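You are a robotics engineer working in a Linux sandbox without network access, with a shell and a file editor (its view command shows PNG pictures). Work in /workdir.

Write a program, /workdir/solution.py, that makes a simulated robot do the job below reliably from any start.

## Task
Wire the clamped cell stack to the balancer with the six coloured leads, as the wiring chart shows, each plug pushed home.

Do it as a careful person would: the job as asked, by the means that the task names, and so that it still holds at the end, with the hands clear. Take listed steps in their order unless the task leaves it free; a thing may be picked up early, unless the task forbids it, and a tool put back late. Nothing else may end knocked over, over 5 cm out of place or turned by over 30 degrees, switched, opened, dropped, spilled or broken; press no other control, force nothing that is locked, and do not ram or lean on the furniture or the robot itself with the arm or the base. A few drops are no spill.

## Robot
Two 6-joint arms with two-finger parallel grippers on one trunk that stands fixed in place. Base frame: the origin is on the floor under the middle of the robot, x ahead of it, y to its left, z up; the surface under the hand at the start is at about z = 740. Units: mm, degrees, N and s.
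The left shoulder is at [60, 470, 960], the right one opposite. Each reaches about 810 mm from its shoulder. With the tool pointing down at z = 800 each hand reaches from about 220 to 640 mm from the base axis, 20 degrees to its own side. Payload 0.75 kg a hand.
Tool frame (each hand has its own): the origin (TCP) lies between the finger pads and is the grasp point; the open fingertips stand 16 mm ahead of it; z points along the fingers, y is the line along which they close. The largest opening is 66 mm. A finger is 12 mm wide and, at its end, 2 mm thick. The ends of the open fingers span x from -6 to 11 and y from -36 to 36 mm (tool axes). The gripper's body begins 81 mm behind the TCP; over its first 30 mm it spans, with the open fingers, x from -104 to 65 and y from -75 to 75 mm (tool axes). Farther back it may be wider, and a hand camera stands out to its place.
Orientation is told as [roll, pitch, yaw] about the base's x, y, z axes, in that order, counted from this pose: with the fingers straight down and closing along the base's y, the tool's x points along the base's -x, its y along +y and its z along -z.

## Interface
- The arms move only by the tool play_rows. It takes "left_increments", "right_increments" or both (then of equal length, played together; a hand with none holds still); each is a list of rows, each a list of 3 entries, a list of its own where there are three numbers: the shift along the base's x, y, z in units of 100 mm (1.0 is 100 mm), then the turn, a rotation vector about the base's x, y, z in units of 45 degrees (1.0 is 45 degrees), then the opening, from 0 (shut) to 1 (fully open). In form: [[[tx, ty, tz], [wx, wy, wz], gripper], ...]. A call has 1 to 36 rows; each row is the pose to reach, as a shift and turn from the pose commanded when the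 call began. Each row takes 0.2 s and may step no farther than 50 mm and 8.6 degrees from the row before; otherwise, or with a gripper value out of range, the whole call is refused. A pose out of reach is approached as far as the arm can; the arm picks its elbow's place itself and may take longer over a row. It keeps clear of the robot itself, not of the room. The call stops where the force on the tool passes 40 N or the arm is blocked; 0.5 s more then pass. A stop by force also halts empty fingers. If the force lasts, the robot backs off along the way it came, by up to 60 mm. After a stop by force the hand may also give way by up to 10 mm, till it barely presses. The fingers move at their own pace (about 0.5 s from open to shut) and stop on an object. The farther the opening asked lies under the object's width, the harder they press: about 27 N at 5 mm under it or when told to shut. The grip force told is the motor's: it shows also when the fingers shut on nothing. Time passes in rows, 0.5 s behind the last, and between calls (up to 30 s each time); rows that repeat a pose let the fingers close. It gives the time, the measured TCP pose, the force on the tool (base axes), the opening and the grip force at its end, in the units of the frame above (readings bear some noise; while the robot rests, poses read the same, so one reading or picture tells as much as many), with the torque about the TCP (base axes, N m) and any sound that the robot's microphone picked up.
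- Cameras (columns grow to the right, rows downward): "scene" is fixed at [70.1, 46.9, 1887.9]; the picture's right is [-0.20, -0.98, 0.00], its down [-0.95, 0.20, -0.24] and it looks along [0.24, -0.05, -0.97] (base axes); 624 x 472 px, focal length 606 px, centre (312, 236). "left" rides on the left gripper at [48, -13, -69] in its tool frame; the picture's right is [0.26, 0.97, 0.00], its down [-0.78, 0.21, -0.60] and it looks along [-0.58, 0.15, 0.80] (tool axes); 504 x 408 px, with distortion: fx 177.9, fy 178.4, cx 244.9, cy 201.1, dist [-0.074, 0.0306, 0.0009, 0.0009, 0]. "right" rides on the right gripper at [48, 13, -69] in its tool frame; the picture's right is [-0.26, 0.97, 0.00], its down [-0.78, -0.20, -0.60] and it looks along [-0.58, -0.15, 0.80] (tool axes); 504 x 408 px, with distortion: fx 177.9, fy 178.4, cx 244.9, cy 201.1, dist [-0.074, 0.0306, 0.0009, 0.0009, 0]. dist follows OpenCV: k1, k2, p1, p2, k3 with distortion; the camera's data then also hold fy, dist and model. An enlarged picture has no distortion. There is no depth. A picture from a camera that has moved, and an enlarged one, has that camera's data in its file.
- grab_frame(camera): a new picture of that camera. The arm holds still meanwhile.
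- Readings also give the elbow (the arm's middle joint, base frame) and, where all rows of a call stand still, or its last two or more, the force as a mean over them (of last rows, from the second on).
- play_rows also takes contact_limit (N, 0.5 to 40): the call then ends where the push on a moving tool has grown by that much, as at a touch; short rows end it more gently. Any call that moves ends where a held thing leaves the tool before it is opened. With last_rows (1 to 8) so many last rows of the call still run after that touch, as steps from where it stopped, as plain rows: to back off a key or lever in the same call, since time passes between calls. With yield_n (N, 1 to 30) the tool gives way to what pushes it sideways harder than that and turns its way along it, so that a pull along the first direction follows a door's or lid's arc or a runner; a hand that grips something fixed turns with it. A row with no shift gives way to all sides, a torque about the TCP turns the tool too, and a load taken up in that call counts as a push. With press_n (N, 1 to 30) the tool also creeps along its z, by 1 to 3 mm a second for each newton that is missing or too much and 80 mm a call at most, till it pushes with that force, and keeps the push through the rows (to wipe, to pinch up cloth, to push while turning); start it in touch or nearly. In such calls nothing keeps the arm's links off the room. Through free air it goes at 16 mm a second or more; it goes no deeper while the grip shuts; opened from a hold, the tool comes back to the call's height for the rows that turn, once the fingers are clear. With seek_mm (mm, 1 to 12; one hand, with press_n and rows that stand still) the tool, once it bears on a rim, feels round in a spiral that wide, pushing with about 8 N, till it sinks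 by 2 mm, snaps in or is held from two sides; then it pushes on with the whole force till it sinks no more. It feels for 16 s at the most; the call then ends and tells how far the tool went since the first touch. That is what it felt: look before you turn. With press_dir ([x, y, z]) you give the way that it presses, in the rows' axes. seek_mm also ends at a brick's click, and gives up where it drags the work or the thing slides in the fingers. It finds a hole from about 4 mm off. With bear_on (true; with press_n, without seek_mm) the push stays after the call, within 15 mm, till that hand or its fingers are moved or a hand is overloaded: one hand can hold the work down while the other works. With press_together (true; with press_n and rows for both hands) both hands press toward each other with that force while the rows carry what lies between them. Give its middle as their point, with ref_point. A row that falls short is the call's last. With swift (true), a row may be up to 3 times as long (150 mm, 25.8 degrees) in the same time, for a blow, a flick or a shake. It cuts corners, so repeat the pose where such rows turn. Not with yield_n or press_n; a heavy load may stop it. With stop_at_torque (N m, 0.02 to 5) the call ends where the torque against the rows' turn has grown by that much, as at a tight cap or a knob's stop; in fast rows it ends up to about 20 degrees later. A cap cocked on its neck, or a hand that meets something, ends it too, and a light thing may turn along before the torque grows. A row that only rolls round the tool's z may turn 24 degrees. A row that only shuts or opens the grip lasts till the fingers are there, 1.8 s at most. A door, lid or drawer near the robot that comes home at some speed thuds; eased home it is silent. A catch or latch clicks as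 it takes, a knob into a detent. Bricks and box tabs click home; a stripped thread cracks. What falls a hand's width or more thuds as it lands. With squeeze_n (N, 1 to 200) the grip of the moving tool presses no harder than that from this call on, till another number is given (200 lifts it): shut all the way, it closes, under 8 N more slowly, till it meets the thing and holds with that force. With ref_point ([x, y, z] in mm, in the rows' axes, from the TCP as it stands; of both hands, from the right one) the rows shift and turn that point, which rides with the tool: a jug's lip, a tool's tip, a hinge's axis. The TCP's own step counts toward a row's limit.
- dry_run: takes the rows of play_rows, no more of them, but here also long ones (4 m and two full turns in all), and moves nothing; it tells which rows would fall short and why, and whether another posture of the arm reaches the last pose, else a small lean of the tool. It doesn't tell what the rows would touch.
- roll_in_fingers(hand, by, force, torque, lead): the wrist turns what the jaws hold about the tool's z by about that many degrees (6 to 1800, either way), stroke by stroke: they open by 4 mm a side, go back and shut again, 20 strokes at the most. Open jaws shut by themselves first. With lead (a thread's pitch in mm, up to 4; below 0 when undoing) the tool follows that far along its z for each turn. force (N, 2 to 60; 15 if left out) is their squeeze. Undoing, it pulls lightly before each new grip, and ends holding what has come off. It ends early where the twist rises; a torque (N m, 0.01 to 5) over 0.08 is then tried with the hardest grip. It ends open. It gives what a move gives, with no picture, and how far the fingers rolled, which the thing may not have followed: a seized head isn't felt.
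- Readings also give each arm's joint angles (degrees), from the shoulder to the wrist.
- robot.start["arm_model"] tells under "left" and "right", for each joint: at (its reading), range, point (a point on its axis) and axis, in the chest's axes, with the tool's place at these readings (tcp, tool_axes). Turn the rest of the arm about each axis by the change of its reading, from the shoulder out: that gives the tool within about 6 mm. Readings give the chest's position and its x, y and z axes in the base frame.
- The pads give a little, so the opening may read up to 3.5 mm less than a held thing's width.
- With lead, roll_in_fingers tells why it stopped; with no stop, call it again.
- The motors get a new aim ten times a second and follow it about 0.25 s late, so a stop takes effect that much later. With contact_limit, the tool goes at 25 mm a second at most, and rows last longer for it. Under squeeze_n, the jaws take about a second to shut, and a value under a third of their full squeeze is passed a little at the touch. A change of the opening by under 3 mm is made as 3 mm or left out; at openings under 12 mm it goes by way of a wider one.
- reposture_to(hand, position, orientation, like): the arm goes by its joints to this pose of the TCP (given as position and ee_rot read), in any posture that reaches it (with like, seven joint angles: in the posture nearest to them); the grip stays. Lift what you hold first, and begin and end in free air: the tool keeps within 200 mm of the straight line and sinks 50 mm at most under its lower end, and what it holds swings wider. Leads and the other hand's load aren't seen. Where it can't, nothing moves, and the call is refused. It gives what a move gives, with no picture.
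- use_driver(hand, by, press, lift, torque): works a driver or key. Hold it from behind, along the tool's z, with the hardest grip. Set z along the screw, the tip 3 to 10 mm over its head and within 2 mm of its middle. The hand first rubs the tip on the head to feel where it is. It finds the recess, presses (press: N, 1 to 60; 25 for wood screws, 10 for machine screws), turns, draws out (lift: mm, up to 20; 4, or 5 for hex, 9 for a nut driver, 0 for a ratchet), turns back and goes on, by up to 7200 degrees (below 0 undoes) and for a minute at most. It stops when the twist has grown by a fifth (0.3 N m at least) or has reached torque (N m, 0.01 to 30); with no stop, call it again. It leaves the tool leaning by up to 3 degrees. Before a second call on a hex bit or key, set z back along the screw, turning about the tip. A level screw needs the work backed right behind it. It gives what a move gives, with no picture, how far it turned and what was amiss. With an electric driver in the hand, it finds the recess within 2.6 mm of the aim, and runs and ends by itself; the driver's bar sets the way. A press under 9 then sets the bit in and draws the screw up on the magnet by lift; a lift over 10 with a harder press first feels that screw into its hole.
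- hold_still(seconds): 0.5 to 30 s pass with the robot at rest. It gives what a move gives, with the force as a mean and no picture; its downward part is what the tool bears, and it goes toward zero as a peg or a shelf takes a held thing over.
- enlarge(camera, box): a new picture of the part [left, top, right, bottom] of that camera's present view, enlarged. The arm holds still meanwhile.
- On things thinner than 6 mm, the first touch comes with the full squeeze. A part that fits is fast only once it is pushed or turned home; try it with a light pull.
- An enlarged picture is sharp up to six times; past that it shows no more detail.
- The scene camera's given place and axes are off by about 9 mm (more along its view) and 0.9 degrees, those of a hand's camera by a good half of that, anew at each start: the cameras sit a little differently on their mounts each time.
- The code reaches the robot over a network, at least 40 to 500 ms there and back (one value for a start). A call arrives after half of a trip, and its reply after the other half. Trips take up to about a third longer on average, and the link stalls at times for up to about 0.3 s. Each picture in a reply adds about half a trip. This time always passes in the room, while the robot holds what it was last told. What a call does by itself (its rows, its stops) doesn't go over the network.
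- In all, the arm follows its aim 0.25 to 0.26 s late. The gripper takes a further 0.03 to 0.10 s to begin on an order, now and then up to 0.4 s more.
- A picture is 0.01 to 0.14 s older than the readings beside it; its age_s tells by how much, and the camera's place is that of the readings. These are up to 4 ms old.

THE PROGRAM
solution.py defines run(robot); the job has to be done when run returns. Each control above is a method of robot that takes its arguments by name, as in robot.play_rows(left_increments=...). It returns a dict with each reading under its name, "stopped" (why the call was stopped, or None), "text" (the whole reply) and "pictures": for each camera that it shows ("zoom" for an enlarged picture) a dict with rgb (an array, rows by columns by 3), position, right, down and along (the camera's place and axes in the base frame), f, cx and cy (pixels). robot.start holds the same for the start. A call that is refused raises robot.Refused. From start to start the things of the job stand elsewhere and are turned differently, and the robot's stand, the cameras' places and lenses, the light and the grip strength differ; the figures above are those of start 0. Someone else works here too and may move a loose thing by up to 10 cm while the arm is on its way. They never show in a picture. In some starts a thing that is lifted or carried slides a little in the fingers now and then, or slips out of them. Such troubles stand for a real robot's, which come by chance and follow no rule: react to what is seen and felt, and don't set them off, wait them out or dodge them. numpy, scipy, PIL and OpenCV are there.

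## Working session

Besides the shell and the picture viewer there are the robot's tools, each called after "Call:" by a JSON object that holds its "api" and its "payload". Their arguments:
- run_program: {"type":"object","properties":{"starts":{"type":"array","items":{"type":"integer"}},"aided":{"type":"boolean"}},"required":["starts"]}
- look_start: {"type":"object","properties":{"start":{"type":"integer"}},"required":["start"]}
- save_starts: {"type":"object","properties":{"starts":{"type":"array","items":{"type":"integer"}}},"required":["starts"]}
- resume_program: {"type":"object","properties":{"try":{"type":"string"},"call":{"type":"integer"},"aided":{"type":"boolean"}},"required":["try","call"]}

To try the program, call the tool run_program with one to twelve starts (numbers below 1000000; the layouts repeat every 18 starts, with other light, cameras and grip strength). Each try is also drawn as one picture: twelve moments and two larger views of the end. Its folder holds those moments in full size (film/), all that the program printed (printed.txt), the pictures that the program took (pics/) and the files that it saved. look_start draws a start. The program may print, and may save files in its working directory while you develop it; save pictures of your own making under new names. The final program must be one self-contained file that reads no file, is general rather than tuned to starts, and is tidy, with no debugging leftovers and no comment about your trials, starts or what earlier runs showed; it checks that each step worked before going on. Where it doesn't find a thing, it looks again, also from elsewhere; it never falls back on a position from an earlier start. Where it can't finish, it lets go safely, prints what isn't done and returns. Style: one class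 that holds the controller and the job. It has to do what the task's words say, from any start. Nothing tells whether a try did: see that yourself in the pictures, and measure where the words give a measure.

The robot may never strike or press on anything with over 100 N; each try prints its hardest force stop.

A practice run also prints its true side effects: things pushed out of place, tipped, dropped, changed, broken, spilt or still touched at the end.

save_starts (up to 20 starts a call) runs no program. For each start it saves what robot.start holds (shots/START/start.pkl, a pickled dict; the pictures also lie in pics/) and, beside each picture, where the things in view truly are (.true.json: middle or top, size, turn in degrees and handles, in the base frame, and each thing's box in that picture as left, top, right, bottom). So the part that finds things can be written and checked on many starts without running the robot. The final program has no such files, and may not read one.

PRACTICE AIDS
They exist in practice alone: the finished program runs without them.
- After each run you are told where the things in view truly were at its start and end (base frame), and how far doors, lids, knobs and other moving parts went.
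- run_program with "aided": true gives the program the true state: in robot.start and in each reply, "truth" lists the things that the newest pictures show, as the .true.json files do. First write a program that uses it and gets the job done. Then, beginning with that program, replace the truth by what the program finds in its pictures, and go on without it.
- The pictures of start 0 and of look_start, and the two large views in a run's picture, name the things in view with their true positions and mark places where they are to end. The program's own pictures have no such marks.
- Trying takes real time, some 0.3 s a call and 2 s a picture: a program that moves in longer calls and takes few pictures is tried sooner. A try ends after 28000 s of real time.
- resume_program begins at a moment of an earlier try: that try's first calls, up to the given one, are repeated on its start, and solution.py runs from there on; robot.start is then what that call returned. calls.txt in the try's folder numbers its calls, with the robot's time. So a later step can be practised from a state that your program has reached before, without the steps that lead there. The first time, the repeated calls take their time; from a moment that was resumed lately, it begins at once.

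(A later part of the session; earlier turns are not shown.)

```bash
cd /workdir; wc -l src/*.py; cat mk2.sh; cat src/a_head.py
```

```text
   226 src/a_head.py
   128 src/b_disc.py
   192 src/c_plug.py
   373 src/d_base.py
   119 src/dev.py
    54 src/e_find.py
   291 src/f_take.py
   243 src/g_insert.py
   100 src/h_job.py
    12 src/x1.py
     8 src/x10.py
    14 src/x2.py
    23 src/x3.py
    33 src/x4.py
    15 src/x5.py
    37 src/x6.py
    49 src/x7.py
    16 src/x8.py
    23 src/x9.py
  1956 total
#!/bin/bash
cd /workdir/src; cat [a-h]_*.py dev.py "$@" > ../solution.py; python3 -m py_compile ../solution.py
"""Wires the cell stack to the balancer with the six coloured leads.

The arms are first calibrated against the two socket panels. Each plug is then found with a hand
camera, taken by its body, set over its socket by sight, pushed home and checked. Plugs that the
inserting arm cannot take are passed over by the other hand or first laid down in a better place.
Lengths are in mm and angles in degrees; poses are 4 x 4 matrices in the base frame.
"""
import itertools
from types import SimpleNamespace

import cv2
import numpy as np
from scipy import ndimage
from scipy.optimize import least_squares
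from scipy.spatial.transform import Rotation

X, Y, Z = np.eye(3)
SIDE = {'left': 1.0, 'right': -1.0}
OTHER = {'left': 'right', 'right': 'left'}

# The wiring chart: lead colour -> (socket on the stack, socket on the balancer), in an order that keeps the way free.
WIRING = {'blue': ('B3', '4'), 'black': ('B0', '1'), 'yellow': ('B1', '2'),
          'red': ('B4', '5'), 'green': ('B2', '3'), 'white': ('T', '6')}

# Socket panels: names row by row from the far left, pitch along x and y, height, outline.
PANELS = {'stack': SimpleNamespace(names=('B1', 'T', 'B3', 'B0', 'B2', 'B4'), pitch=(60, 50), height=122,
                                   low=(-61, -80), high=(57, 80)),
          'balancer': SimpleNamespace(names=('1', '2', '3', '4', '5', '6'), pitch=(50, 45), height=45,
                                      low=(-57, -73), high=(108, 73))}
SOCKETS = {name: (key, np.array([(0.5 - i // 3) * panel.pitch[0], (1 - i % 3) * panel.pitch[1], 0.0]))
           for key, panel in PANELS.items() for i, name in enumerate(panel.names)}
DISC_RADIUS = 10.6
TABLE_HEIGHT = 740.0

# Plug frame: origin in the middle of the body, z along the pin.
PLUG_HALF, PLUG_BEVEL, PLUG_FACE, PLUG_TIP, PLUG_TAIL = 6.5, 2.93, 16.0, 32.0, -28.0
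BODY_WIDTH = 12.0
HANG_LENGTH, CABLE_BEND = 486.0, 28.0

# Tints as (log red/green, log blue/green) against the stack's grey top, with the range of their strength.
TINTS = {'neutral': ((0.02, -0.025), 0, 1.5), 'mat': ((-0.2, 0.135), 0.85, 1.3), 'brass': ((0.07, -0.32), 0.65, 1.5),
         'green': ((-0.6, -0.44), 0.55, 2), 'blue': ((-0.33, 0.5), 0.72, 2), 'red': ((0.8, 0.02), 0.5, 2),
         'yellow': ((0.15, -0.95), 0.75, 2)}

JOINT_RANGE = np.array([[-175, 175], [-104, 70], [20, 178], [-175, 175], [12, 126], [-175, 175]], float)
FULL_OPENING = 66.0
WRIST_LENGTH = 199.7
HOVER, OVER_CABLES = 60.0, 260.0
TETHERED_SPEED = 8.0
STILL = (np.zeros(3), np.zeros(3))

# The hand as spheres (x, y, z, radius) in the tool frame; a finger's y counts from its pad.
FINGER = np.array([[x, y, z, r] for xs, y, z, r in (
    ((-1, 6.5), 1, 16, 1.5), ((-3.5, 7.5), 3.5, 8, 2.5), ((-6, 8), 6, -3, 4.5), ((-9, 8), 10.5, -17, 7.5),
    ((-13, 9), 14.5, -33, 10), ((-18, 17), 17, -49, 11.5), ((-10, 10), 17, -66, 13)) for x in xs])
PALM = np.array([[x, y, -85, 16] for x in (-8, 7) for y in range(-63, 64, 21)]
                + [[x, y, z, 9] for x, z in ((-107, -115), (-102, -102), (-69, -117), (-74, -130)) for y in (-15, 15)]
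                + [[-88, 0, -116, 20], [-50, 0, -122, 16], [-10, 0, -115, 34], [0, 0, -150, 36], [0, 0, -190, 38],
                   [55, -16, -81, 14], [32, -8, -86, 8]])


def socket_of(colour, hand):
    """The left hand serves the stack and the right hand the balancer."""
    return WIRING[colour][hand == 'right']


def unit(v):
    return np.asarray(v, float) / np.linalg.norm(v)


def rigid(rotation=np.eye(3), origin=(0, 0, 0)):
    pose = np.eye(4)
    pose[:3, :3], pose[:3, 3] = rotation, origin
    return pose


def shift(v):
    return rigid(origin=v)


def spin(axis, angle):
    """Turn about the x (0), y (1) or z (2) axis."""
    c, s = np.cos(np.radians(angle)), np.sin(np.radians(angle))
    i, j = (axis + 1) % 3, (axis + 2) % 3
    pose = np.eye(4)
    pose[i, i], pose[i, j], pose[j, i], pose[j, j] = c, -s, s, c
    return pose


def nudge(v):
    """Pose from a rotation vector and a shift."""
    return rigid(cv2.Rodrigues(np.radians(np.array(v[:3], float)))[0], v[3:6])


def turn_between(a, b):
    """Rotation vector, in base axes, that takes pose a to pose b."""
    return Rotation.from_matrix(b[:3, :3] @ a[:3, :3].T).as_rotvec(degrees=True)


def apart(a, b):
    return np.linalg.norm(a[:3, 3] - b[:3, 3])


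def inverse(pose):
    return rigid(pose[:3, :3].T, -pose[:3, :3].T @ pose[:3, 3])


def apply(pose, points):
    return np.asarray(points, float) @ pose[:3, :3].T + pose[:3, 3]


def frame(z, x, origin):
    """Pose with its z along z and its x as near to x as can be."""
    z = unit(z)
    y = unit(np.cross(z, x))
    return rigid(np.c_[np.cross(y, z), y, z], origin)


def heading(angle):
    return np.array([np.cos(np.radians(angle)), np.sin(np.radians(angle)), 0.0])


def bearing(v):
    return np.degrees(np.arctan2(v[1], v[0]))


def shoulder(hand):
    return np.array([60.0, 470.0 * SIDE[hand], 960.0])


def arm_chain(hand, q):
    """Elbow, wrist and tool pose at these joint angles."""
    s = SIDE[hand]
    upper = shift(shoulder(hand)) @ spin(2, -s * q[0]) @ spin(1, q[1])
    elbow = upper @ shift((60, 0, 300)) @ spin(1, q[2])
    wrist = elbow @ shift((0, 0, 300)) @ spin(2, -s * q[3]) @ spin(1, q[4]) @ spin(2, -s * q[5])
    return elbow[:3, 3], wrist[:3, 3], wrist @ shift(WRIST_LENGTH * Z)


def forward(hand, q):
    return arm_chain(hand, q)[2]


def backward(hand, pose):
    """Joint angles for a tool pose, or None where it is out of reach."""
    s = SIDE[hand]
    w = apply(pose, -WRIST_LENGTH * Z) - shoulder(hand)
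    upper, skew = np.hypot(60, 300), np.arctan2(60, 300)
    c = (w @ w - upper ** 2 - 300 ** 2) / (2 * upper * 300)
    if abs(c) > 1:
        return None
    bend = np.arccos(c)
    lift = np.arctan2(np.hypot(w[0], w[1]), w[2]) - np.arctan2(300 * np.sin(bend), upper + 300 * np.cos(bend))
    m = inverse(spin(2, bearing(w)) @ spin(1, np.degrees(lift + bend))) @ pose
    return np.degrees([-s * np.arctan2(w[1], w[0]), lift - skew, bend + skew, -s * np.arctan2(m[1, 2], m[0, 2]),
                       np.arccos(np.clip(m[2, 2], -1, 1)), -s * np.arctan2(m[2, 1], -m[2, 0])])


def joint_margin(q):
    return -np.inf if q is None else np.minimum(q - JOINT_RANGE[:, 0], JOINT_RANGE[:, 1] - q).min()


def hand_spheres(hand, opening):
    finger = FINGER + [0, opening / 2, 0, 0]
    return np.vstack([finger, finger * [1, -1, 1, 1], PALM * [1, SIDE[hand], 1, 1]])


def arm_spheres(hand, q, opening):
    """Centres and radii of the spheres that cover hand and forearm."""
    elbow, wrist, pose = arm_chain(hand, q)
    spheres = hand_spheres(hand, opening)
    forearm = wrist + np.linspace(0.13, 1, 7)[:, None] * (elbow - wrist)
    return np.vstack([apply(pose, spheres[:, :3]), forearm]), np.r_[spheres[:, 3], np.full(7, 40.0)]


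def spheres_distance(a, b):
    return (np.linalg.norm(a[0][:, None] - b[0], axis=-1) - a[1][:, None] - b[1]).min()


def box_distance(points, low, high):
    d = np.maximum(np.subtract(low, points), np.subtract(points, high))
    return np.linalg.norm(np.maximum(d, 0), axis=-1) + np.minimum(d.max(-1), 0)


def segment_distance(points, a, b):
    along = np.clip((points - a) @ (b - a) / max((b - a) @ (b - a), 1e-9), 0, 1)
    return np.linalg.norm(points - a - along[..., None] * (b - a), axis=-1)


def camera_mount(hand):
    s = SIDE[hand]
    return frame((-0.5769, 0.1532 * s, 0.8023), (0.2565 * s, 0.9665, 0), (47.9, -12.8 * s, -69.1))


def grip_pose(lean, station, sink, facing=1):
    """Tool pose in the frame of a plug whose x is up.

    The fingers point down and lean toward the pin (facing 1) or the cable (-1); their lowest corner is at that
    station along the plug and sink below its axis.
    """
    c, s = np.cos(np.radians(lean)), np.sin(np.radians(lean))
    pose = frame(s * facing * Z - c * X, s * X + c * facing * Z, station * Z - sink * X)
    return pose @ shift((2 if lean >= 0 else -7.5, 0, -17.5))


def hanging_cable(plug):
    """Points along a lead that hangs from a plug in that pose; the last is the middle of its far plug."""
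    tail = -plug[:3, 2]
    outward = tail * [1, 1, 0] / max(np.hypot(*tail[:2]), 1e-6)
    first = np.arccos(np.clip(-tail[2], -0.999, 1)) / 2
    lengths = np.r_[np.arange(10, 130, 15), HANG_LENGTH]
    angles = 2 * np.arctan(np.tan(first / 2) * np.exp(-lengths / CABLE_BEND))
    out, up = 2 * CABLE_BEND * (np.sin(first) - np.sin(angles)), 2 * CABLE_BEND * (np.cos(angles) - np.cos(first)) - lengths
    return apply(plug, PLUG_TAIL * Z) + out[:, None] * outward + up[:, None] * Z


def cable_gap(hand, tool, cable):
    """Least gap between a cable, given as a chain of points, and the body of the hand."""
    spheres = PALM * [1, SIDE[hand], 1, 1]
    centres = apply(tool, spheres[:, :3])
    return min((segment_distance(centres, a, b) - spheres[:, 3]).min() for a, b in zip(cable, cable[1:]))


AIR_GRIP = grip_pose(42, -1, 8)
```

```bash
cd /workdir; cat src/d_base.py
```

```text
class Wirer:
    """Drives the two arms and does the wiring job."""

    def __init__(self, robot):
        self.robot = robot
        self.reading = robot.start
        self.lens = {hand: robot.start['pictures'][hand] for hand in SIDE}
        self.opening = {hand: FULL_OPENING for hand in SIDE}
        self.offsets = {hand: np.zeros(6) for hand in SIDE}
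        self.mount = {hand: camera_mount(hand) for hand in SIDE}
        self.grey = {}
        self.panel = {}
        self.table = TABLE_HEIGHT
        self.lying = {colour: [] for colour in WIRING}
        self.plugged = {}
        self.misses = []
        self.tried = {name: [] for name in SOCKETS}
        self.snapped = False
        self.felt_nothing = False
        self.held = {hand: None for hand in SIDE}

    # ---- state ----

    def read_joints(self, hand, pose=None):
        """Joint angles as the motors tell them, for the tool pose that they report."""
        told = np.delete(np.array(self.reading[hand + '_joint angles'], float), 2)
        if pose is None:
            turn = Rotation.from_euler('xyz', self.reading[hand + '_ee_rot'], degrees=True).as_matrix()
            pose = rigid(turn @ np.diag([-1.0, 1, -1]), self.reading[hand + '_position'])
        q = backward(hand, pose)
        return q if q is not None and np.abs(q - told).max() < 3 else told

    def joints(self, hand):
        return self.read_joints(hand) + self.offsets[hand]

    def tool(self, hand):
        return forward(hand, self.joints(hand))

    def force(self, hand):
        return np.array(self.reading[hand + '_force'], float)

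    def socket(self, name):
        panel, point = SOCKETS[name]
        return apply(self.panel[panel], point)

    def clearance(self, hand, q, opening, loose=(), load=None):
        """Least gap between the arm and the room; the fingertips may come down to the table."""
        centres, radii = arm_spheres(hand, q, opening)
        if load:
            centres = np.vstack([centres, apply(forward(hand, q) @ load.pose, [PLUG_TAIL * Z, PLUG_TIP * Z])])
            radii = np.r_[radii, 8, 8]
        gaps = [centres[:, 2] - self.table + 12 * (radii < 8), box_distance(centres, (-300, -700, 0), (165, 700, 845))]
        for key, pose in self.panel.items():
            panel = PANELS[key]
            gaps.append(box_distance(apply(inverse(pose), centres), (*panel.low, -200), (*panel.high, 0))
                        + 4 * (radii < 8))
        if 'stack' in self.panel:
            local = apply(inverse(self.panel['stack']), centres)
            gaps += [box_distance(local, (215, -340, -200), (600, 250, 230)), 300 - local[:, 0],
                     box_distance(local, (-60, 530, -200), (600, 900, 0))]
        for name in self.plugged:
            foot = self.socket(name)
            gaps.append(np.minimum(segment_distance(centres, foot, foot + 26 * Z) - 8,
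                                   segment_distance(centres, foot, foot + 46 * Z) - 3))
        for plug in loose:
            gaps.append(segment_distance(centres, *apply(plug, [-12 * Z, 12 * Z])) - PLUG_HALF + 6 * (radii < 5))
        return (np.min(gaps, axis=0) - radii).min()

    # ---- motion ----

    def play(self, moves, **options):
        """Plays rows of (shift in mm, turn in degrees) for one hand or both; tells whether they ran to their end."""
        for hand, rows in moves.items():
            grip = float(np.clip(self.opening[hand] / FULL_OPENING, 0, 1))
            options[hand + '_increments'] = [[[float(v) / 100 for v in step], [float(v) / 45 for v in turn], grip]
                                             for step, turn in rows]
        self.reading = self.robot.play_rows(**options)
        self.snapped |= 'snap' in self.reading['text']
        return not self.reading['stopped']

    def follow(self, paths, speed):
        """Moves each of these hands through a dense list of joint angles that begins where its arm is."""
        progress = {}
        for hand, path in paths.items():
            poses = [forward(hand, q - self.offsets[hand]) for q in path]
            costs = [max(apart(a, b) / speed, np.linalg.norm(turn_between(a, b)) / min(speed / 2, 7), np.abs(r - q).max() / 9, 1e-6)
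                     for a, b, q, r in zip(poses, poses[1:], path, path[1:])]
            progress[hand] = np.r_[0, np.cumsum(costs)]
        count, poses = int(np.ceil(max((marks[-1] for marks in progress.values()), default=0))), {}
        for hand, path in paths.items():
            marks = np.linspace(0, progress[hand][-1], count + 1)
            poses[hand] = [forward(hand, q - self.offsets[hand]) for q in
                           np.array([np.interp(marks, progress[hand], column) for column in np.transpose(path)]).T]
        for first in range(0, count, 24):
            if not self.play({hand: [(pose[:3, 3] - way[first][:3, 3], turn_between(way[first], pose))
                                     for pose in way[first + 1:first + 25]] for hand, way in poses.items()}):
                return False
        return True

    def stretch(self, hand, a, b):
        """Joint angles from a to b: the wrist turns evenly while the fingers keep to a straight line."""
        start, end = forward(hand, a)[:3, 3], forward(hand, b)[:3, 3]
        count = int(max(np.linalg.norm(end - start) / 15, np.abs(b - a).max() / 6)) + 1
        path = []
        for share in np.linspace(0, 1, count + 1)[1:]:
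            q = a + share * (b - a)
            pose = forward(hand, q)
            miss = start + share * (end - start) - pose[:3, 3]
            slopes = np.array([forward(hand, q + step)[:3, 3] - pose[:3, 3] for step in np.eye(6)[:3]]).T
            q[:3] += np.linalg.solve(slopes.T @ slopes + 0.3 * np.eye(3), slopes.T @ miss)
            path.append(q)
        return path

    def path_through(self, hand, keys):
        path = [self.joints(hand)]
        for q in keys:
            path += self.stretch(hand, path[-1], q)
        return path

    def raised(self, hand, q, height):
        """Joint angles with the fingers at least that high, the wrist as it is."""
        goal = forward(hand, q)[:3, 3]
        goal[2] = max(goal[2], height)
        fit = least_squares(lambda v: np.r_[forward(hand, np.r_[v, q[3:]])[:3, 3] - goal, 0.05 * (v - q[:3])],
                            np.clip(q[:3], JOINT_RANGE[:3, 0] + 6, JOINT_RANGE[:3, 1] - 6),
                            bounds=(JOINT_RANGE[:3, 0] + 5, JOINT_RANGE[:3, 1] - 5))
        return np.r_[fit.x, q[3:]]

    def path_clearance(self, hand, path):
        """Least gap along a path, where it is tighter than at its ends."""
        opening = max(self.reading[hand + '_opening'], self.opening[hand])
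        other = arm_spheres(OTHER[hand], self.joints(OTHER[hand]), self.reading[OTHER[hand] + '_opening'])
        gaps = np.array([min(self.clearance(hand, q, opening, load=self.held[hand]),
                             spheres_distance(arm_spheres(hand, q, opening), other)) for q in path])
        steps = np.arange(len(path))
        allowed = np.minimum(np.minimum(gaps[0] - 2 + 3 * steps, gaps[-1] - 2 + 3 * steps[::-1]), 25)
        return min((gaps - allowed).min(), min(joint_margin(q) for q in path[1:]) + 6)

    def travel(self, hand, goal, speed=40):
        """Goes to these joint angles, over the top of whatever is in the way; tells whether the hand got there."""
        if goal is None:
            return False
        careful = self.plugged and apart(self.tool(hand), forward(hand, goal)) > 50
        for heights in ((OVER_CABLES, 320) if careful else (0, 80, 140, 200, OVER_CABLES, 320), (OVER_CABLES, 320)):
            here, best = self.joints(hand), None
            for height in heights:
                path = self.path_through(hand, [self.raised(hand, q, self.table + height) for q in (here, goal) if height] + [goal])
                gap = self.path_clearance(hand, path)
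                if best is None or gap > best[0]:
                    best = gap, path
                if gap >= 0:
                    break
            if self.follow({hand: best[1]}, speed):
                return True
            if self.held[hand]:
                self.step(hand, 30 * Z)
            else:
                self.back_out(hand)
        return False

    def back_out(self, hand):
        """Draws the empty hand up, too gently to pull a plug, and turns its fingers down so that cables slide off."""
        for attempt in range(8):
            pose, turn = self.tool(hand), np.zeros(3)
            rise = self.table + OVER_CABLES - pose[2, 3]
            if rise < 10 and attempt > 1:
                return
            if attempt:
                top = pose[:3, 3] + max(rise + 25, 25) * Z
                down, outward = 0.7 * (attempt > 3) * heading(100 * attempt) - Z, heading(bearing(top - shoulder(hand)))
                goals = [frame(down + lean * outward, pose[:3, 0], top) for lean in (0, 0.2, 0.4, 0.7, 1)]
                turn = turn_between(pose, next((goal for goal in goals if joint_margin(backward(hand, goal)) > 8), pose))
            count = int(max(min(rise / 3.2, 24), np.linalg.norm(turn) / 5, 2))
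            self.play({hand: [(np.zeros(3), turn * k / count) for k in range(1, count + 1)]}, press_n=4, press_dir=[0, 0, 1])

    def step(self, hand, by, turn=(0, 0, 0), speed=10, **options):
        """A short straight move of the commanded pose."""
        count = int(max(np.linalg.norm(by) / speed, np.linalg.norm(turn) / 4)) + 1
        return self.play({hand: [(np.multiply(by, k / count), np.multiply(turn, k / count))
                                 for k in range(1, count + 1)]}, **options)

    def settle(self, hand, goal, tolerance):
        """Takes out what the soft joints left of the way to a pose; tells whether the hand is near it."""
        pose = self.tool(hand)
        miss, turn = goal[:3, 3] - pose[:3, 3], turn_between(pose, goal)
        if np.linalg.norm(miss) > 60 or np.linalg.norm(turn) > 30:
            return False
        return (np.linalg.norm(miss) < tolerance and np.linalg.norm(turn) < tolerance / 2) or self.step(hand, miss, turn)

    def go(self, hand, pose, tolerance=4, speed=40):
        """Travels to a tool pose and settles there; tells whether the hand got there."""
        return self.travel(hand, backward(hand, pose), speed) and self.settle(hand, pose, tolerance)

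    def approach(self, hand, point, goal, axis, stages, tolerance):
        """Brings a point of the hand along an axis to each of these distances from the goal.

        The arm only advances and the wrist corrects sideways, so that the big joints never reverse in their play.
        """
        for count, distance in enumerate(list(stages) + [stages[-1]] * 6):
            pose = self.tool(hand)
            error = goal - apply(pose, point)
            ahead = error @ axis - distance
            miss = error - (error @ axis) * axis
            if count >= len(stages) and np.linalg.norm(miss) < tolerance and ahead < 1:
                return True
            wrist = apply(pose, -WRIST_LENGTH * Z)
            lever = apply(pose, point) - wrist
            slide = miss - axis * (miss @ lever) / (axis @ lever)
            turn = np.cross(lever, slide) / (lever @ lever)
            advance = axis * max(ahead - slide @ axis, 0) if ahead > 0.7 else 0
            if not self.step(hand, advance + np.cross(turn, pose[:3, 3] - wrist), np.degrees(turn), speed=8):
                return False
        return True

    def wait(self, seconds):
        self.reading = self.robot.hold_still(seconds=seconds)

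    def set_opening(self, hand, opening):
        self.opening[hand] = opening
        self.play({hand: [STILL] * 2})

    def park(self, hand):
        pose = frame(-Z, -X, (290, 440 * SIDE[hand], self.table + 290))
        if np.linalg.norm(self.tool(hand)[:3, 3] - pose[:3, 3]) > 40:
            self.travel(hand, backward(hand, pose))

    # ---- looking ----

    def look(self, hand, target, zoom):
        """An enlarged picture around a point, with the camera's calibrated pose."""
        lens = self.lens[hand]
        size = np.array(lens['rgb'].shape[1::-1])
        p = apply(inverse(self.tool(hand) @ self.mount[hand]), target)
        ray = p[:2] / max(p[2], 1)
        bend = 1 + np.polyval([lens['dist'][1], lens['dist'][0], 0], ray @ ray) if 'dist' in lens else 1
        half = size / 2 / zoom
        middle = np.clip(ray * bend * lens['f'] + [lens['cx'], lens['cy']], half, size - half)
        box = [float(v) for v in np.r_[middle - half, middle + half]]
        picture = self.robot.enlarge(camera=hand, box=box)['pictures']['zoom']
        told = frame(picture['along'], picture['right'], picture['position'])
        q = self.read_joints(hand, told @ inverse(camera_mount(hand)))
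        view = SimpleNamespace(hand=hand, q=q, image=np.float32(picture['rgb']), focal=picture['f'],
                               centre=np.array([picture['cx'], picture['cy']]) - 0.5)
        view.free = finger_mask(view, self.mount[hand], self.reading[hand + '_opening'])
        self.place_camera(view)
        if hand in self.grey:
            tint_maps(view, self.grey[hand])
        return view

    def place_camera(self, view):
        view.tool = forward(view.hand, view.q + self.offsets[view.hand])
        view.camera = view.tool @ self.mount[view.hand]
        view.to_camera = inverse(view.camera)

    def viewpoint(self, hand, target, direction, distance, roll, sight=(-0.16, 0, 1)):
        """Tool pose whose camera sees the target from that direction, along the tool's line of sight."""
        camera = frame(-np.asarray(direction), heading(180 + roll), target + distance * unit(direction))
        return camera @ inverse(frame(sight, X, self.mount[hand][:3, 3]))

    def look_from_above(self, hand, target, distance, zoom, lean=np.zeros(3)):
        """Brings the camera over a point, as nearly from above as the arm allows, and looks; None if it cannot."""
        inward = unit((shoulder(hand) - target) * [1, 1, 0])
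        here, options = self.joints(hand), []
        for tilt, roll in itertools.product((0, 0.2, 0.4, 0.7, 1.0), (0, -30, 30, -60, 60, -90, 90)):
            q = backward(hand, self.viewpoint(hand, target, Z + lean + tilt * inward, distance, roll))
            if joint_margin(q) > 8 and self.clearance(hand, q, 0) > 25:
                low = max(self.table + OVER_CABLES - 30 - forward(hand, q)[2, 3], 0) * bool(self.plugged)
                options.append((100 * tilt + abs(roll) / 3 + np.abs(q - here).max() / 10 + low, q))
        if not options:
            return None
        self.opening[hand] = 0
        self.travel(hand, min(options, key=lambda option: option[0])[1])
        return self.look(hand, target, zoom)

    # ---- calibration ----

    def find_panels(self):
        """First sight of the stack and the balancer; gives the views that showed them."""
        views = []
        for key, middle in (('balancer', (440, -190)), ('stack', (440, 10))):
            for dx, dy, lean in ((0, 0, 0), (0, -70, 0), (0, 70, 0), (0, 0, -0.3), (60, -100, -0.3), (-60, 100, 0.2)):
                guess = shift((middle[0] + dx, middle[1] + dy, self.table + PANELS[key].height))
                view = self.look_from_above('right', guess[:3, 3], 350, 1.8, lean * X)
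                found = view and find_panel(view, key, guess, 130)
                if found and len(found[1]) >= 5:
                    self.panel[key] = shift((*found[0][:2, 3], guess[2, 3]))
                    views.append(view)
                    break
            else:
                raise RuntimeError('the %s was not found' % key)
        return views

    def calibration_poses(self, hand, target, count, random):
        """Varied arm postures that show the target, in a short order."""
        poses = []
        while len(poses) < count:
            pose = self.viewpoint(hand, target, Z + np.r_[random.uniform(-0.9, 0.9, 2), 0], random.uniform(170, 320),
                                  random.uniform(-90, 90) - 30 * SIDE[hand], (-0.2, random.uniform(-0.5, 0.5), 1))
            q = backward(hand, pose)
            if joint_margin(q) > 10 and self.clearance(hand, q, 0) > 55:
                poses.append(q)
        order = [self.joints(hand)]
        while poses:
            order.append(poses.pop(int(np.argmin([np.abs(q - order[-1]).max() for q in poses]))))
        return order[1:]

    def adjust(self, sightings):
        """Fits joint offsets, camera mounts and panel poses to all the discs seen."""
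        spread = np.r_[np.tile([1, 0.5, 0.5, 2.5, 2, 4, 0.35, 0.35, 0.35, 4, 4, 8], 2), np.tile([100, 100, 5, 5], 2)]
        anchors = [np.r_[self.panel[key][:2, 3], TABLE_HEIGHT + PANELS[key].height] for key in PANELS]

        def install(v):
            for hand, part in zip(SIDE, v[:24].reshape(2, 12)):
                self.offsets[hand], self.mount[hand] = part[:6], camera_mount(hand) @ nudge(part[6:])
            for key, anchor, part in zip(PANELS, anchors, v[24:].reshape(2, 4)):
                self.panel[key] = shift(anchor + part[:3]) @ spin(2, part[3])

        def residual(v):
            install(v)
            errors = [v / spread]
            for view, key, points, pixels, weights in sightings:
                self.place_camera(view)
                errors.append(weights @ (project(view, apply(self.panel[key], points)) - pixels).ravel())
            return np.concatenate(errors)

        install(least_squares(residual, np.zeros(32), x_scale=spread, loss='soft_l1', f_scale=3, max_nfev=12).x)
        self.table = np.mean([self.panel[key][2, 3] - PANELS[key].height for key in PANELS])

    def sight_panels(self, view, span):
        """What a view tells of the panels, weighted by the unsteadiness of the arm's readings."""
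        self.place_camera(view)
        sightings = []
        for key, pose in self.panel.items():
            found = visible(view, project(view, pose[:3, 3])) and find_panel(view, key, pose, span)
            if not found or (span > 20 and len(found[1]) < 5):
                continue
            seen = apply(view.to_camera @ found[0], found[1])
            jitter = np.array([(project(view, apply(view.camera @ nudge(step), seen))
                                - project(view, apply(view.camera, seen))).ravel()
                               for step in np.diag([0.07] * 3 + [0.3] * 3)]).T
            weights = np.linalg.inv(np.linalg.cholesky(jitter @ jitter.T + 0.01 * np.eye(len(jitter))))
            sightings.append((view, key, found[1], found[2], weights))
        return sightings

    def calibrate(self):
        """Learns where the hands and their cameras truly are, from views of the socket panels."""
        self.park('left')
        views, random = self.find_panels(), np.random.default_rng(0)
        sightings = [s for view in views for s in self.sight_panels(view, 30)]
        for hand, targets in (('right', ('balancer', 'stack')), ('left', ('stack', 'stack'))):
            self.opening[hand], good = 0, 0
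            for target in targets * 3:
                for q in self.calibration_poses(hand, self.panel[target][:3, 3], 7, random):
                    self.travel(hand, q)
                    views.append(self.look(hand, self.panel[target][:3, 3], 2.2))
                    new = self.sight_panels(views[-1], 60 if good < 4 else 20)
                    sightings += new
                    good += bool(new)
                    if new and good in (1, 2, 4, 7):
                        self.adjust(sightings)
                if good >= 11:
                    break
            if good < 7:
                raise RuntimeError('the %s camera could not be calibrated' % hand)
            self.park(hand)
        self.adjust(sightings)
        sightings = [s for view in views for s in self.sight_panels(view, 10)]
        self.adjust(sightings)
        top = apply(self.panel['stack'], [[(x, y, 0) for x in range(-40, 40, 4)] for y in range(-60, 60, 4)])
        for hand in SIDE:
            self.grey[hand] = np.median([np.median(sample(view.image, project(view, top)), (0, 1))
                                         for view, key, *_ in sightings if (view.hand, key) == (hand, 'stack')], 0)
```

```bash
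cd /workdir; cat src/e_find.py
```

```text
    # ---- finding the plugs ----

    def loose_count(self, colour):
        return 2 - sum(name in self.plugged for name in WIRING[colour])

    def note_plugs(self, view, middle, size):
        """Updates the lying plugs from what a view shows of the table, in a square around middle."""
        boxes = [apply(self.panel[key], list(itertools.product(*zip((*panel.low, -panel.height), (*panel.high, 0)))))
                 for key, panel in PANELS.items()]
        view.free &= ~silhouette(view, boxes, 1)
        for colour in WIRING:
            found = []
            plane = shift((middle[0], middle[1], self.table + PLUG_HALF))
            for guess in spot_plugs(view, colour, plane, size) if self.loose_count(colour) else ():
                fit = fit_plug(view, colour, guess, (4, 3, 5, 1.2, 1.5, 1.5))
                if fit.body > 0.7 and fit.pin > 0.55 and all(apart(fit.pose, plug.pose) > 9 for plug in found):
                    pose = frame(fit.pose[:3, 2] * [1, 1, 0], Z, fit.pose[:3, 3])
                    found.append(SimpleNamespace(colour=colour, pose=pose, litter=self.litter(view, pose)))
            for old in self.lying[colour]:
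                around = apply(old.pose, [(0, y, z) for y in (-12, 12) for z in (-20, 0, 35)])
                in_sight = visible(view, project(view, around)).all() and np.abs(around - middle)[:, :2].max() < size
                if not in_sight and all(apart(old.pose, plug.pose) > 12 for plug in found):
                    found.append(old)
            self.lying[colour] = found[:self.loose_count(colour)]

    def litter(self, view, pose):
        """Places on the table around a plug, 2 mm apart, where something else lies."""
        places = apply(pose, [(2 - PLUG_HALF, y, z) for y in range(-22, 23, 2) for z in range(-40, 50, 2)])
        pixels = project(view, places)
        scale = view.focal / np.linalg.norm(pose[:3, 3] - view.camera[:3, 3])
        own = silhouette(view, [apply(pose, part) for part in PLUG_PARTS], 2 + scale)
        bare = np.where(own | ~view.free, np.float32(1), view.tint['mat'])
        return places[sample(bare, pixels[None])[0] < 0.4]

    def search(self, colours, places):
        """Looks at the table from above, place by place, till all loose plugs of these colours are known."""
        for place, lean in places:
            if all(len(self.lying[colour]) >= self.loose_count(colour) for colour in colours):
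                return True
            target = np.array([place[0], place[1], self.table])
            hand = 'left' if target[1] > self.panel['stack'][1, 3] else 'right'
            self.park(OTHER[hand])
            view = self.look_from_above(hand, target, 320, 1.9, lean)
            if view:
                self.note_plugs(view, target, 260)
        return all(len(self.lying[colour]) >= self.loose_count(colour) for colour in colours)

    def survey_places(self, side):
        """Places to look at on one side of the table, each with the camera's lean: first plainly, then askew."""
        offsets = {1: ((-70, 300), (-100, 110), (70, 330), (90, 130)),
                   -1: ((-70, -470), (-110, -260), (-130, -60), (70, -470), (110, -130))}[side]
        return [(self.panel['stack'][:2, 3] + offset, np.array(lean))
                for lean in ((0, 0, 0), (-0.4, 0.3 * side, 0)) for offset in offsets]
```

```bash
cd /workdir; cat src/f_take.py
```

```text
    # ---- taking a plug ----

    def reach_cost(self, hand, poses, opening, loose=()):
        """How awkward these tool poses are for the arm; infinite where it cannot or must not take them."""
        cost = 0
        for pose in poses:
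            q = backward(hand, pose)
            margin = joint_margin(q)
            gap = self.clearance(hand, q, opening, loose) if margin > 3 else 0
            if gap < 1.5:
                return np.inf
            cost = max(cost, 40 / margin + 12 / gap)
        return cost

    def grasp_cost(self, hand, plug, grip, opening):
        """Cost of a grasp on the table, by the arm's posture and by what lies in the fingers' way."""
        pose = plug.pose @ grip
        others = [other.pose for plugs in self.lying.values() for other in plugs if other is not plug]
        cost = self.reach_cost(hand, (pose, pose @ shift(-HOVER * Z)), opening, others)
        for height, weight in ((3, 2.0), (11, 0.4)):
            x, y, z = apply(inverse(pose), plug.litter.reshape(-1, 3) + height * Z).T
            back = np.maximum(17.5 - z, 0)
            cost += weight * np.sum((z < 19) & (np.abs(y) < opening / 2 + 4) & (x > -4 - 0.4 * back) & (x < 9.5 + 0.2 * back))
        return cost + sum(10 + 30 * (np.linalg.norm(turn_between(pose, missed)) < 12)
                          for missed in self.misses if apart(pose, missed) < 20)

    def ways(self, colour):
        """All ways to take a plug from the table, the cheapest first; a grip that cannot insert costs more."""
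        ways = []
        for hand in SIDE:
            grips = [(abs(station) / 2 + 44 - lean, grip_pose(lean, station, 4))
                     for lean, station in itertools.product((44, 40), (0, 3, -4))]
            grips = [(cost + self.insertion(hand, socket_of(colour, hand), inverse(grip))[0], grip) for cost, grip in grips]
            grips += [(45 + abs(station) / 2, grip_pose(lean, station - 3 * facing, 4.5, facing))
                      for lean, station, facing in itertools.product((0, -25, 25, 40), (0, -8, 8), (1, -1))]
            ways += [SimpleNamespace(hand=hand, cost=cost + 24 / (opening - 16), grip=grip, opening=opening)
                     for (cost, grip), opening in itertools.product(grips, (28, 22, 19))]
        return sorted(ways, key=lambda way: way.cost)

    def plan(self, plugs, ways, limit=np.inf):
        """The cheapest of these ways for one of these plugs, or None."""
        best = None
        for way, plug in itertools.product(ways, plugs):
            if way.cost >= limit:
                break
            cost = way.cost + self.grasp_cost(way.hand, plug, way.grip, way.opening)
            if cost < limit:
                best, limit = SimpleNamespace(**{**vars(way), 'cost': cost, 'plug': plug}), cost
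        return best

    def aim(self, plan, ways):
        """Hovers over the planned plug and plans anew from close by; None if that plan no longer holds."""
        hand, colour = plan.hand, plan.plug.colour
        self.park(OTHER[hand])
        for _ in range(3):
            hover, known = plan.plug.pose @ plan.grip @ shift(-HOVER * Z), plan.plug
            self.opening[hand] = plan.opening
            if not self.go(hand, hover):
                break
            self.note_plugs(self.look(hand, apply(known.pose, 4 * Z), 2), known.pose[:3, 3], 130)
            self.lying[colour] = [plug for plug in self.lying[colour] if plug is not known]
            near = [plug for plug in self.lying[colour] if apart(plug.pose, known.pose) < 12]
            plan = self.plan(near[:1], [way for way in ways if way.hand == hand])
            if plan is None:
                break
            wanted = plan.plug.pose @ plan.grip @ shift(-HOVER * Z)
            if apart(hover, wanted) < 22 and np.linalg.norm(turn_between(hover, wanted)) < 15:
                return plan
        self.misses.append(hover @ shift(HOVER * Z))
        return None

    def close_on(self, hand, pose, spare):
        """Goes from hovering to a grasp pose and shuts the fingers; tells whether they met a plug's body.

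        spare is how much else they may take with it.
        """
        if (self.settle(hand, pose @ shift(-(HOVER - 12) * Z), 2)
                and self.approach(hand, 14 * Z, apply(pose, 14 * Z), pose[:3, 2], (24, 12, 5, 0), 1.0)):
            opening = self.opening[hand]
            self.set_opening(hand, 0)
            self.felt_nothing = self.reading[hand + '_opening'] < BODY_WIDTH / 2
            if -1.6 < self.reading[hand + '_opening'] - BODY_WIDTH < 1.6 + spare:
                return True
            self.set_opening(hand, opening)
        self.step(hand, -HOVER * pose[:3, 2], speed=15)
        return False

    def grasp(self, hand, colour, plug, grip, spare=0):
        """Takes hold of a plug that is in that pose; tells whether the hand has it."""
        if self.close_on(hand, plug @ grip, spare):
            self.held[hand] = SimpleNamespace(colour=colour, pose=inverse(grip))
            self.held[hand].pose[[0, 2], 3] = (inverse(self.tool(hand)) @ plug)[[0, 2], 3]
        return self.holds(hand)

    def pick(self, plan):
        """Takes the plug from the table and lifts it; tells whether the hand has it."""
        hand, plug = plan.hand, plan.plug
        self.opening[hand] = plan.opening
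        self.misses.append(plug.pose @ plan.grip)
        if not self.grasp(hand, plug.colour, plug.pose, plan.grip):
            return False
        self.lying[plug.colour] = []
        self.step(hand, 70 * Z, speed=12)
        self.check_hold(hand)
        return self.holds(hand)

    def holds(self, hand):
        """Whether the fingers still have some part of the lead between them."""
        if self.reading[hand + '_opening'] < 1:
            self.held[hand] = None
        return self.held[hand] is not None

    def check_hold(self, hand, view=None):
        """Sees how the plug sits in the fingers now; tells whether that could be made out."""
        load = self.held[hand]
        if self.holds(hand):
            view = view or self.look(hand, apply(self.tool(hand) @ load.pose, 12 * Z), 3)
            for reach in (0.4, 1, 2.5):
                fit = fit_plug(view, load.colour, view.tool @ load.pose, (1.2, 6, 1, 4, 0.7, 4), reach)
                if fit.pin > 0.55 and fit.match > 0.45 and fit.body * fit.match > 0.23:
                    load.pose = inverse(view.tool) @ fit.pose
                    return True
        return False

    def let_go(self, hand, opening, distance=HOVER):
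        """Opens the fingers and draws them back."""
        self.held[hand] = None
        self.set_opening(hand, opening)
        self.step(hand, -distance * self.tool(hand)[:3, 2], speed=12)

    # ---- taking the plug that hangs from the other hand ----

    def hoist_postures(self, hand, end):
        """Ways to hold a lead up so that its far plug hangs at that point, as (cost, joint angles), the best first.

        An upright plug is tipped with its tail toward the other arm, where its cable already is.
        """
        load, here, options = self.held[hand], self.joints(hand), []
        outward, upright = bearing(end - shoulder(hand)), (self.tool(hand) @ load.pose)[2, 2] < -0.8
        for yaw, pitch, roll in itertools.product(range(-45, 46, 15), (-0.9, -0.5, -0.2, 0.1, 0.4), range(-120, 121, 20)):
            pose = frame(heading(outward + yaw) + pitch * Z, -Z, (0, 0, 0)) @ spin(2, roll)
            plug = pose @ load.pose
            if -0.8 < plug[2, 2] < 0.3:
                cable = hanging_cable(plug)
                q = backward(hand, shift(end - cable[-1]) @ pose)
                if joint_margin(q) > 4 and cable_gap(hand, pose, cable) > 10:
                    wrong_way = 20 * upright * max(0.6 - plug[1, 2] * SIDE[hand], 0)
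                    options.append((60 / joint_margin(q) + 3 * abs(plug[2, 2]) + np.abs(q - here).max() / 40 + wrong_way, q))
        return sorted(options, key=lambda option: option[0])

    def hoist_path(self, hand, postures, through=()):
        """Path to the best of these postures on which the hanging cable keeps off the hand."""
        paths = []
        for cost, q in postures[:12]:
            path = self.path_through(hand, [*through, q])
            poses = [forward(hand, q) for q in path[3::2]]
            gaps = [cable_gap(hand, pose, hanging_cable(pose @ self.held[hand].pose)) for pose in poses]
            rises = [-(pose @ self.held[hand].pose)[2, 2] for pose in [self.tool(hand)] + poses]
            paths.append((cost - min(gaps + [0]) + 50 * max(max(rises) - max(rises[0], 0.8), 0), path))
        return min(paths, key=lambda option: option[0], default=(0, [self.joints(hand)]))[1]

    def level_posture(self, hand, point):
        """Cost and joint angles that hold the plug at a point, its cable rising clear of the hand."""
        options = [(np.inf, None)]
        for rise, yaw in itertools.product((90, 70, 50, 30, 10), range(-60, 61, 15)):
            ahead, c, s = heading(bearing(point - shoulder(hand)) + yaw), np.cos(np.radians(rise)), np.sin(np.radians(rise))
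            pose = frame(-c * ahead - s * Z, c * Z - s * ahead, point) @ inverse(self.held[hand].pose)
            cost = self.reach_cost(hand, [pose], 45)
            if cost < np.inf:
                cost += (90 - rise) / 20 + abs(yaw) / 30 + np.abs(backward(hand, pose) - self.joints(hand)).max() / 60
                options.append((cost, backward(hand, pose)))
        return min(options, key=lambda option: option[0])

    def catch_pose(self, hand, plug, avoid=()):
        """Cost and pose, with x toward the hand, of a hanging plug as that hand had best take it."""
        options, tail = [(np.inf, None)], apply(plug, PLUG_TAIL * Z)
        for yaw in range(-75, 76, 15):
            pose = frame(plug[:3, 2], heading(bearing(shoulder(hand) - plug[:3, 3]) + yaw), plug[:3, 3])
            grasp = pose @ AIR_GRIP
            cost = self.reach_cost(hand, [grasp @ shift(-d * Z) for d in (-5, HOVER + 20)], 45)
            if cost < np.inf:
                cost += max(2 - cable_gap(hand, grasp, [tail, tail + 400 * Z]), 0) / 1.5 + abs(yaw) / 40
                cost += 6 * abs((pose[:3, 0] @ plug[:3, 0]) * (pose[:3, 0] @ plug[:3, 1]))
                cost += sum(60 * max(other[:3, 0] @ pose[:3, 0] - 0.6, 0) for other in avoid)
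                options.append((cost + np.linalg.norm(turn_between(self.tool(hand), grasp)) / 15, pose))
        return min(options, key=lambda option: option[0])

    def meeting_point(self, holder):
        """Where a lead's end can hang for the other hand to take, with the holder's postures for it."""
        options = []
        for side, height in itertools.product(range(-50, 151, 50), (250, 280)):
            end = np.array([self.panel['stack'][0, 3] - 95, side * SIDE[holder], self.table + height])
            postures = self.hoist_postures(holder, end)
            if postures:
                options.append((postures[0][0] + self.catch_pose(OTHER[holder], frame(-Z, X, end))[0] - height / 30, end, postures))
        return min(options, key=lambda option: option[0], default=(0, end, []))[1:]

    def hoist(self, hand, over):
        """Lifts the held lead clear of the table, over that point; tells whether the hand still has it."""
        for height in (200, 170, 130, 80):
            postures = self.hoist_postures(hand, np.r_[over[:2], self.table + height])
            if postures:
                self.follow({hand: self.hoist_path(hand, postures, [self.raised(hand, self.joints(hand), self.table + 220)])}, 25)
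                break
        return self.holds(hand)

    def offer(self, hand):
        """Holds the hanging lead where the other hand can take its end."""
        self.park(OTHER[hand])
        self.follow({hand: self.hoist_path(hand, self.meeting_point(hand)[1])}, 20)

    def spot_hanging(self, hand, sides):
        """Looks for the hanging plug from a new side, with the lead first lifted for a picture of the background."""
        holder = OTHER[hand]
        load, low = self.held[holder], self.joints(holder)
        guess = frame(-Z, X, hanging_cable(self.tool(holder) @ load.pose)[-1])
        side = self.catch_pose(hand, guess, sides)[1]
        if side is None:
            return None
        sides.append(side)
        self.follow({holder: self.path_through(holder, [self.raised(holder, low, self.tool(holder)[2, 3] + 80)])}, 20)
        self.opening[hand] = 45
        self.travel(hand, backward(hand, side @ AIR_GRIP @ shift(-(HOVER + 60) * Z)))
        self.wait(1)
        background = self.look(hand, guess[:3, 3], 1.8)
        self.follow({holder: self.path_through(holder, [low])}, 10)
        self.wait(2)
        view = self.look(hand, guess[:3, 3], 1.8)
        drop_background(view, background)
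        return find_hanging_plug(view, load.colour, guess, 110)

    def take_hanging(self, hand, plug):
        """Closes in on a hanging plug that was seen in that pose and takes it; tells whether the hand has it well."""
        colour, missed = self.held[OTHER[hand]].colour, []
        for _ in range(8):
            goal = None if plug is None else self.catch_pose(hand, plug, missed[-1:])[1]
            if goal is None or not self.holds(OTHER[hand]):
                break
            hover = goal @ AIR_GRIP @ shift(-HOVER * Z)
            if apart(hover, self.tool(hand)) > 14 or np.linalg.norm(turn_between(hover, self.tool(hand))) > 8:
                self.go(hand, hover, 8)
            elif self.grasp(hand, colour, goal, AIR_GRIP):
                if (self.check_hold(hand) and self.well_held(hand)) or not self.holds(OTHER[hand]):
                    return True
                self.let_go(hand, 45)
                self.wait(3)
            else:
                missed.append(goal)
            plug = find_hanging_plug(self.look(hand, plug[:3, 3], 2.4), colour, plug, 50)
        return False

    def face_cable(self, hand):
        """Draws back with the caught plug's tail tipped away from the hand, so that the cable cannot get round it."""
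        load, back = self.held[hand], unit(self.tool(hand)[:3, 2] * [-1, -1, 0])
        middle = apply(self.tool(hand), load.pose[:3, 3]) + 30 * Z
        for distance, lean in itertools.product((80, 40, 0), (0.35, 0.2, 0)):
            pose = frame(lean * back - Z, back, middle + distance * back) @ inverse(load.pose)
            if self.reach_cost(hand, [pose], 45) < np.inf:
                self.follow({hand: self.path_through(hand, [backward(hand, pose)])}, TETHERED_SPEED)
                break

    def catch(self, hand):
        """Takes the plug that hangs from the other hand; tells whether this hand has it."""
        sides = []
        for _ in range(4):
            if self.holds(OTHER[hand]) and self.take_hanging(hand, self.spot_hanging(hand, sides)):
                self.face_cable(hand)
                return True
        return False

    def lay_down(self, hand):
        """Lays the held lead on the hand's side of the table, or before the panels if its other end is plugged in."""
        self.park(OTHER[hand])
        load, options = self.held[hand], []
        tethered = self.loose_count(load.colour) < 2
        places = itertools.product((-150,), (40, 100)) if tethered else itertools.product((-60, 0), (290, 360, 430))
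        others = [plug.pose for plugs in self.lying.values() for plug in plugs]
        for (x, y), azimuth, roll in itertools.product(places, range(120, 241, 20), range(0, 360, 90)):
            place = self.panel['stack'][:3, 3] * [1, 1, 0] + (x, y * SIDE[hand] - 100, self.table + PLUG_HALF + 8)
            pose = frame(heading(azimuth), Z, place) @ spin(2, roll) @ inverse(load.pose)
            cost = self.reach_cost(hand, (pose, shift(HOVER * Z) @ pose), 28, others) + abs(azimuth - 180) / 20
            options.append((cost + sum(max(90 - apart(pose, other), 0) / 10 for other in others), pose))
        cost, pose = min(options, key=lambda option: option[0])
        if not tethered:
            self.hoist(hand, pose[:3, 3] + 100 * X)
        if cost < np.inf and self.go(hand, shift(HOVER * Z) @ pose, speed=TETHERED_SPEED if tethered else 20):
            self.step(hand, -HOVER * Z, contact_limit=10)
        self.let_go(hand, 28)
        self.back_out(hand)
        self.park(hand)
```

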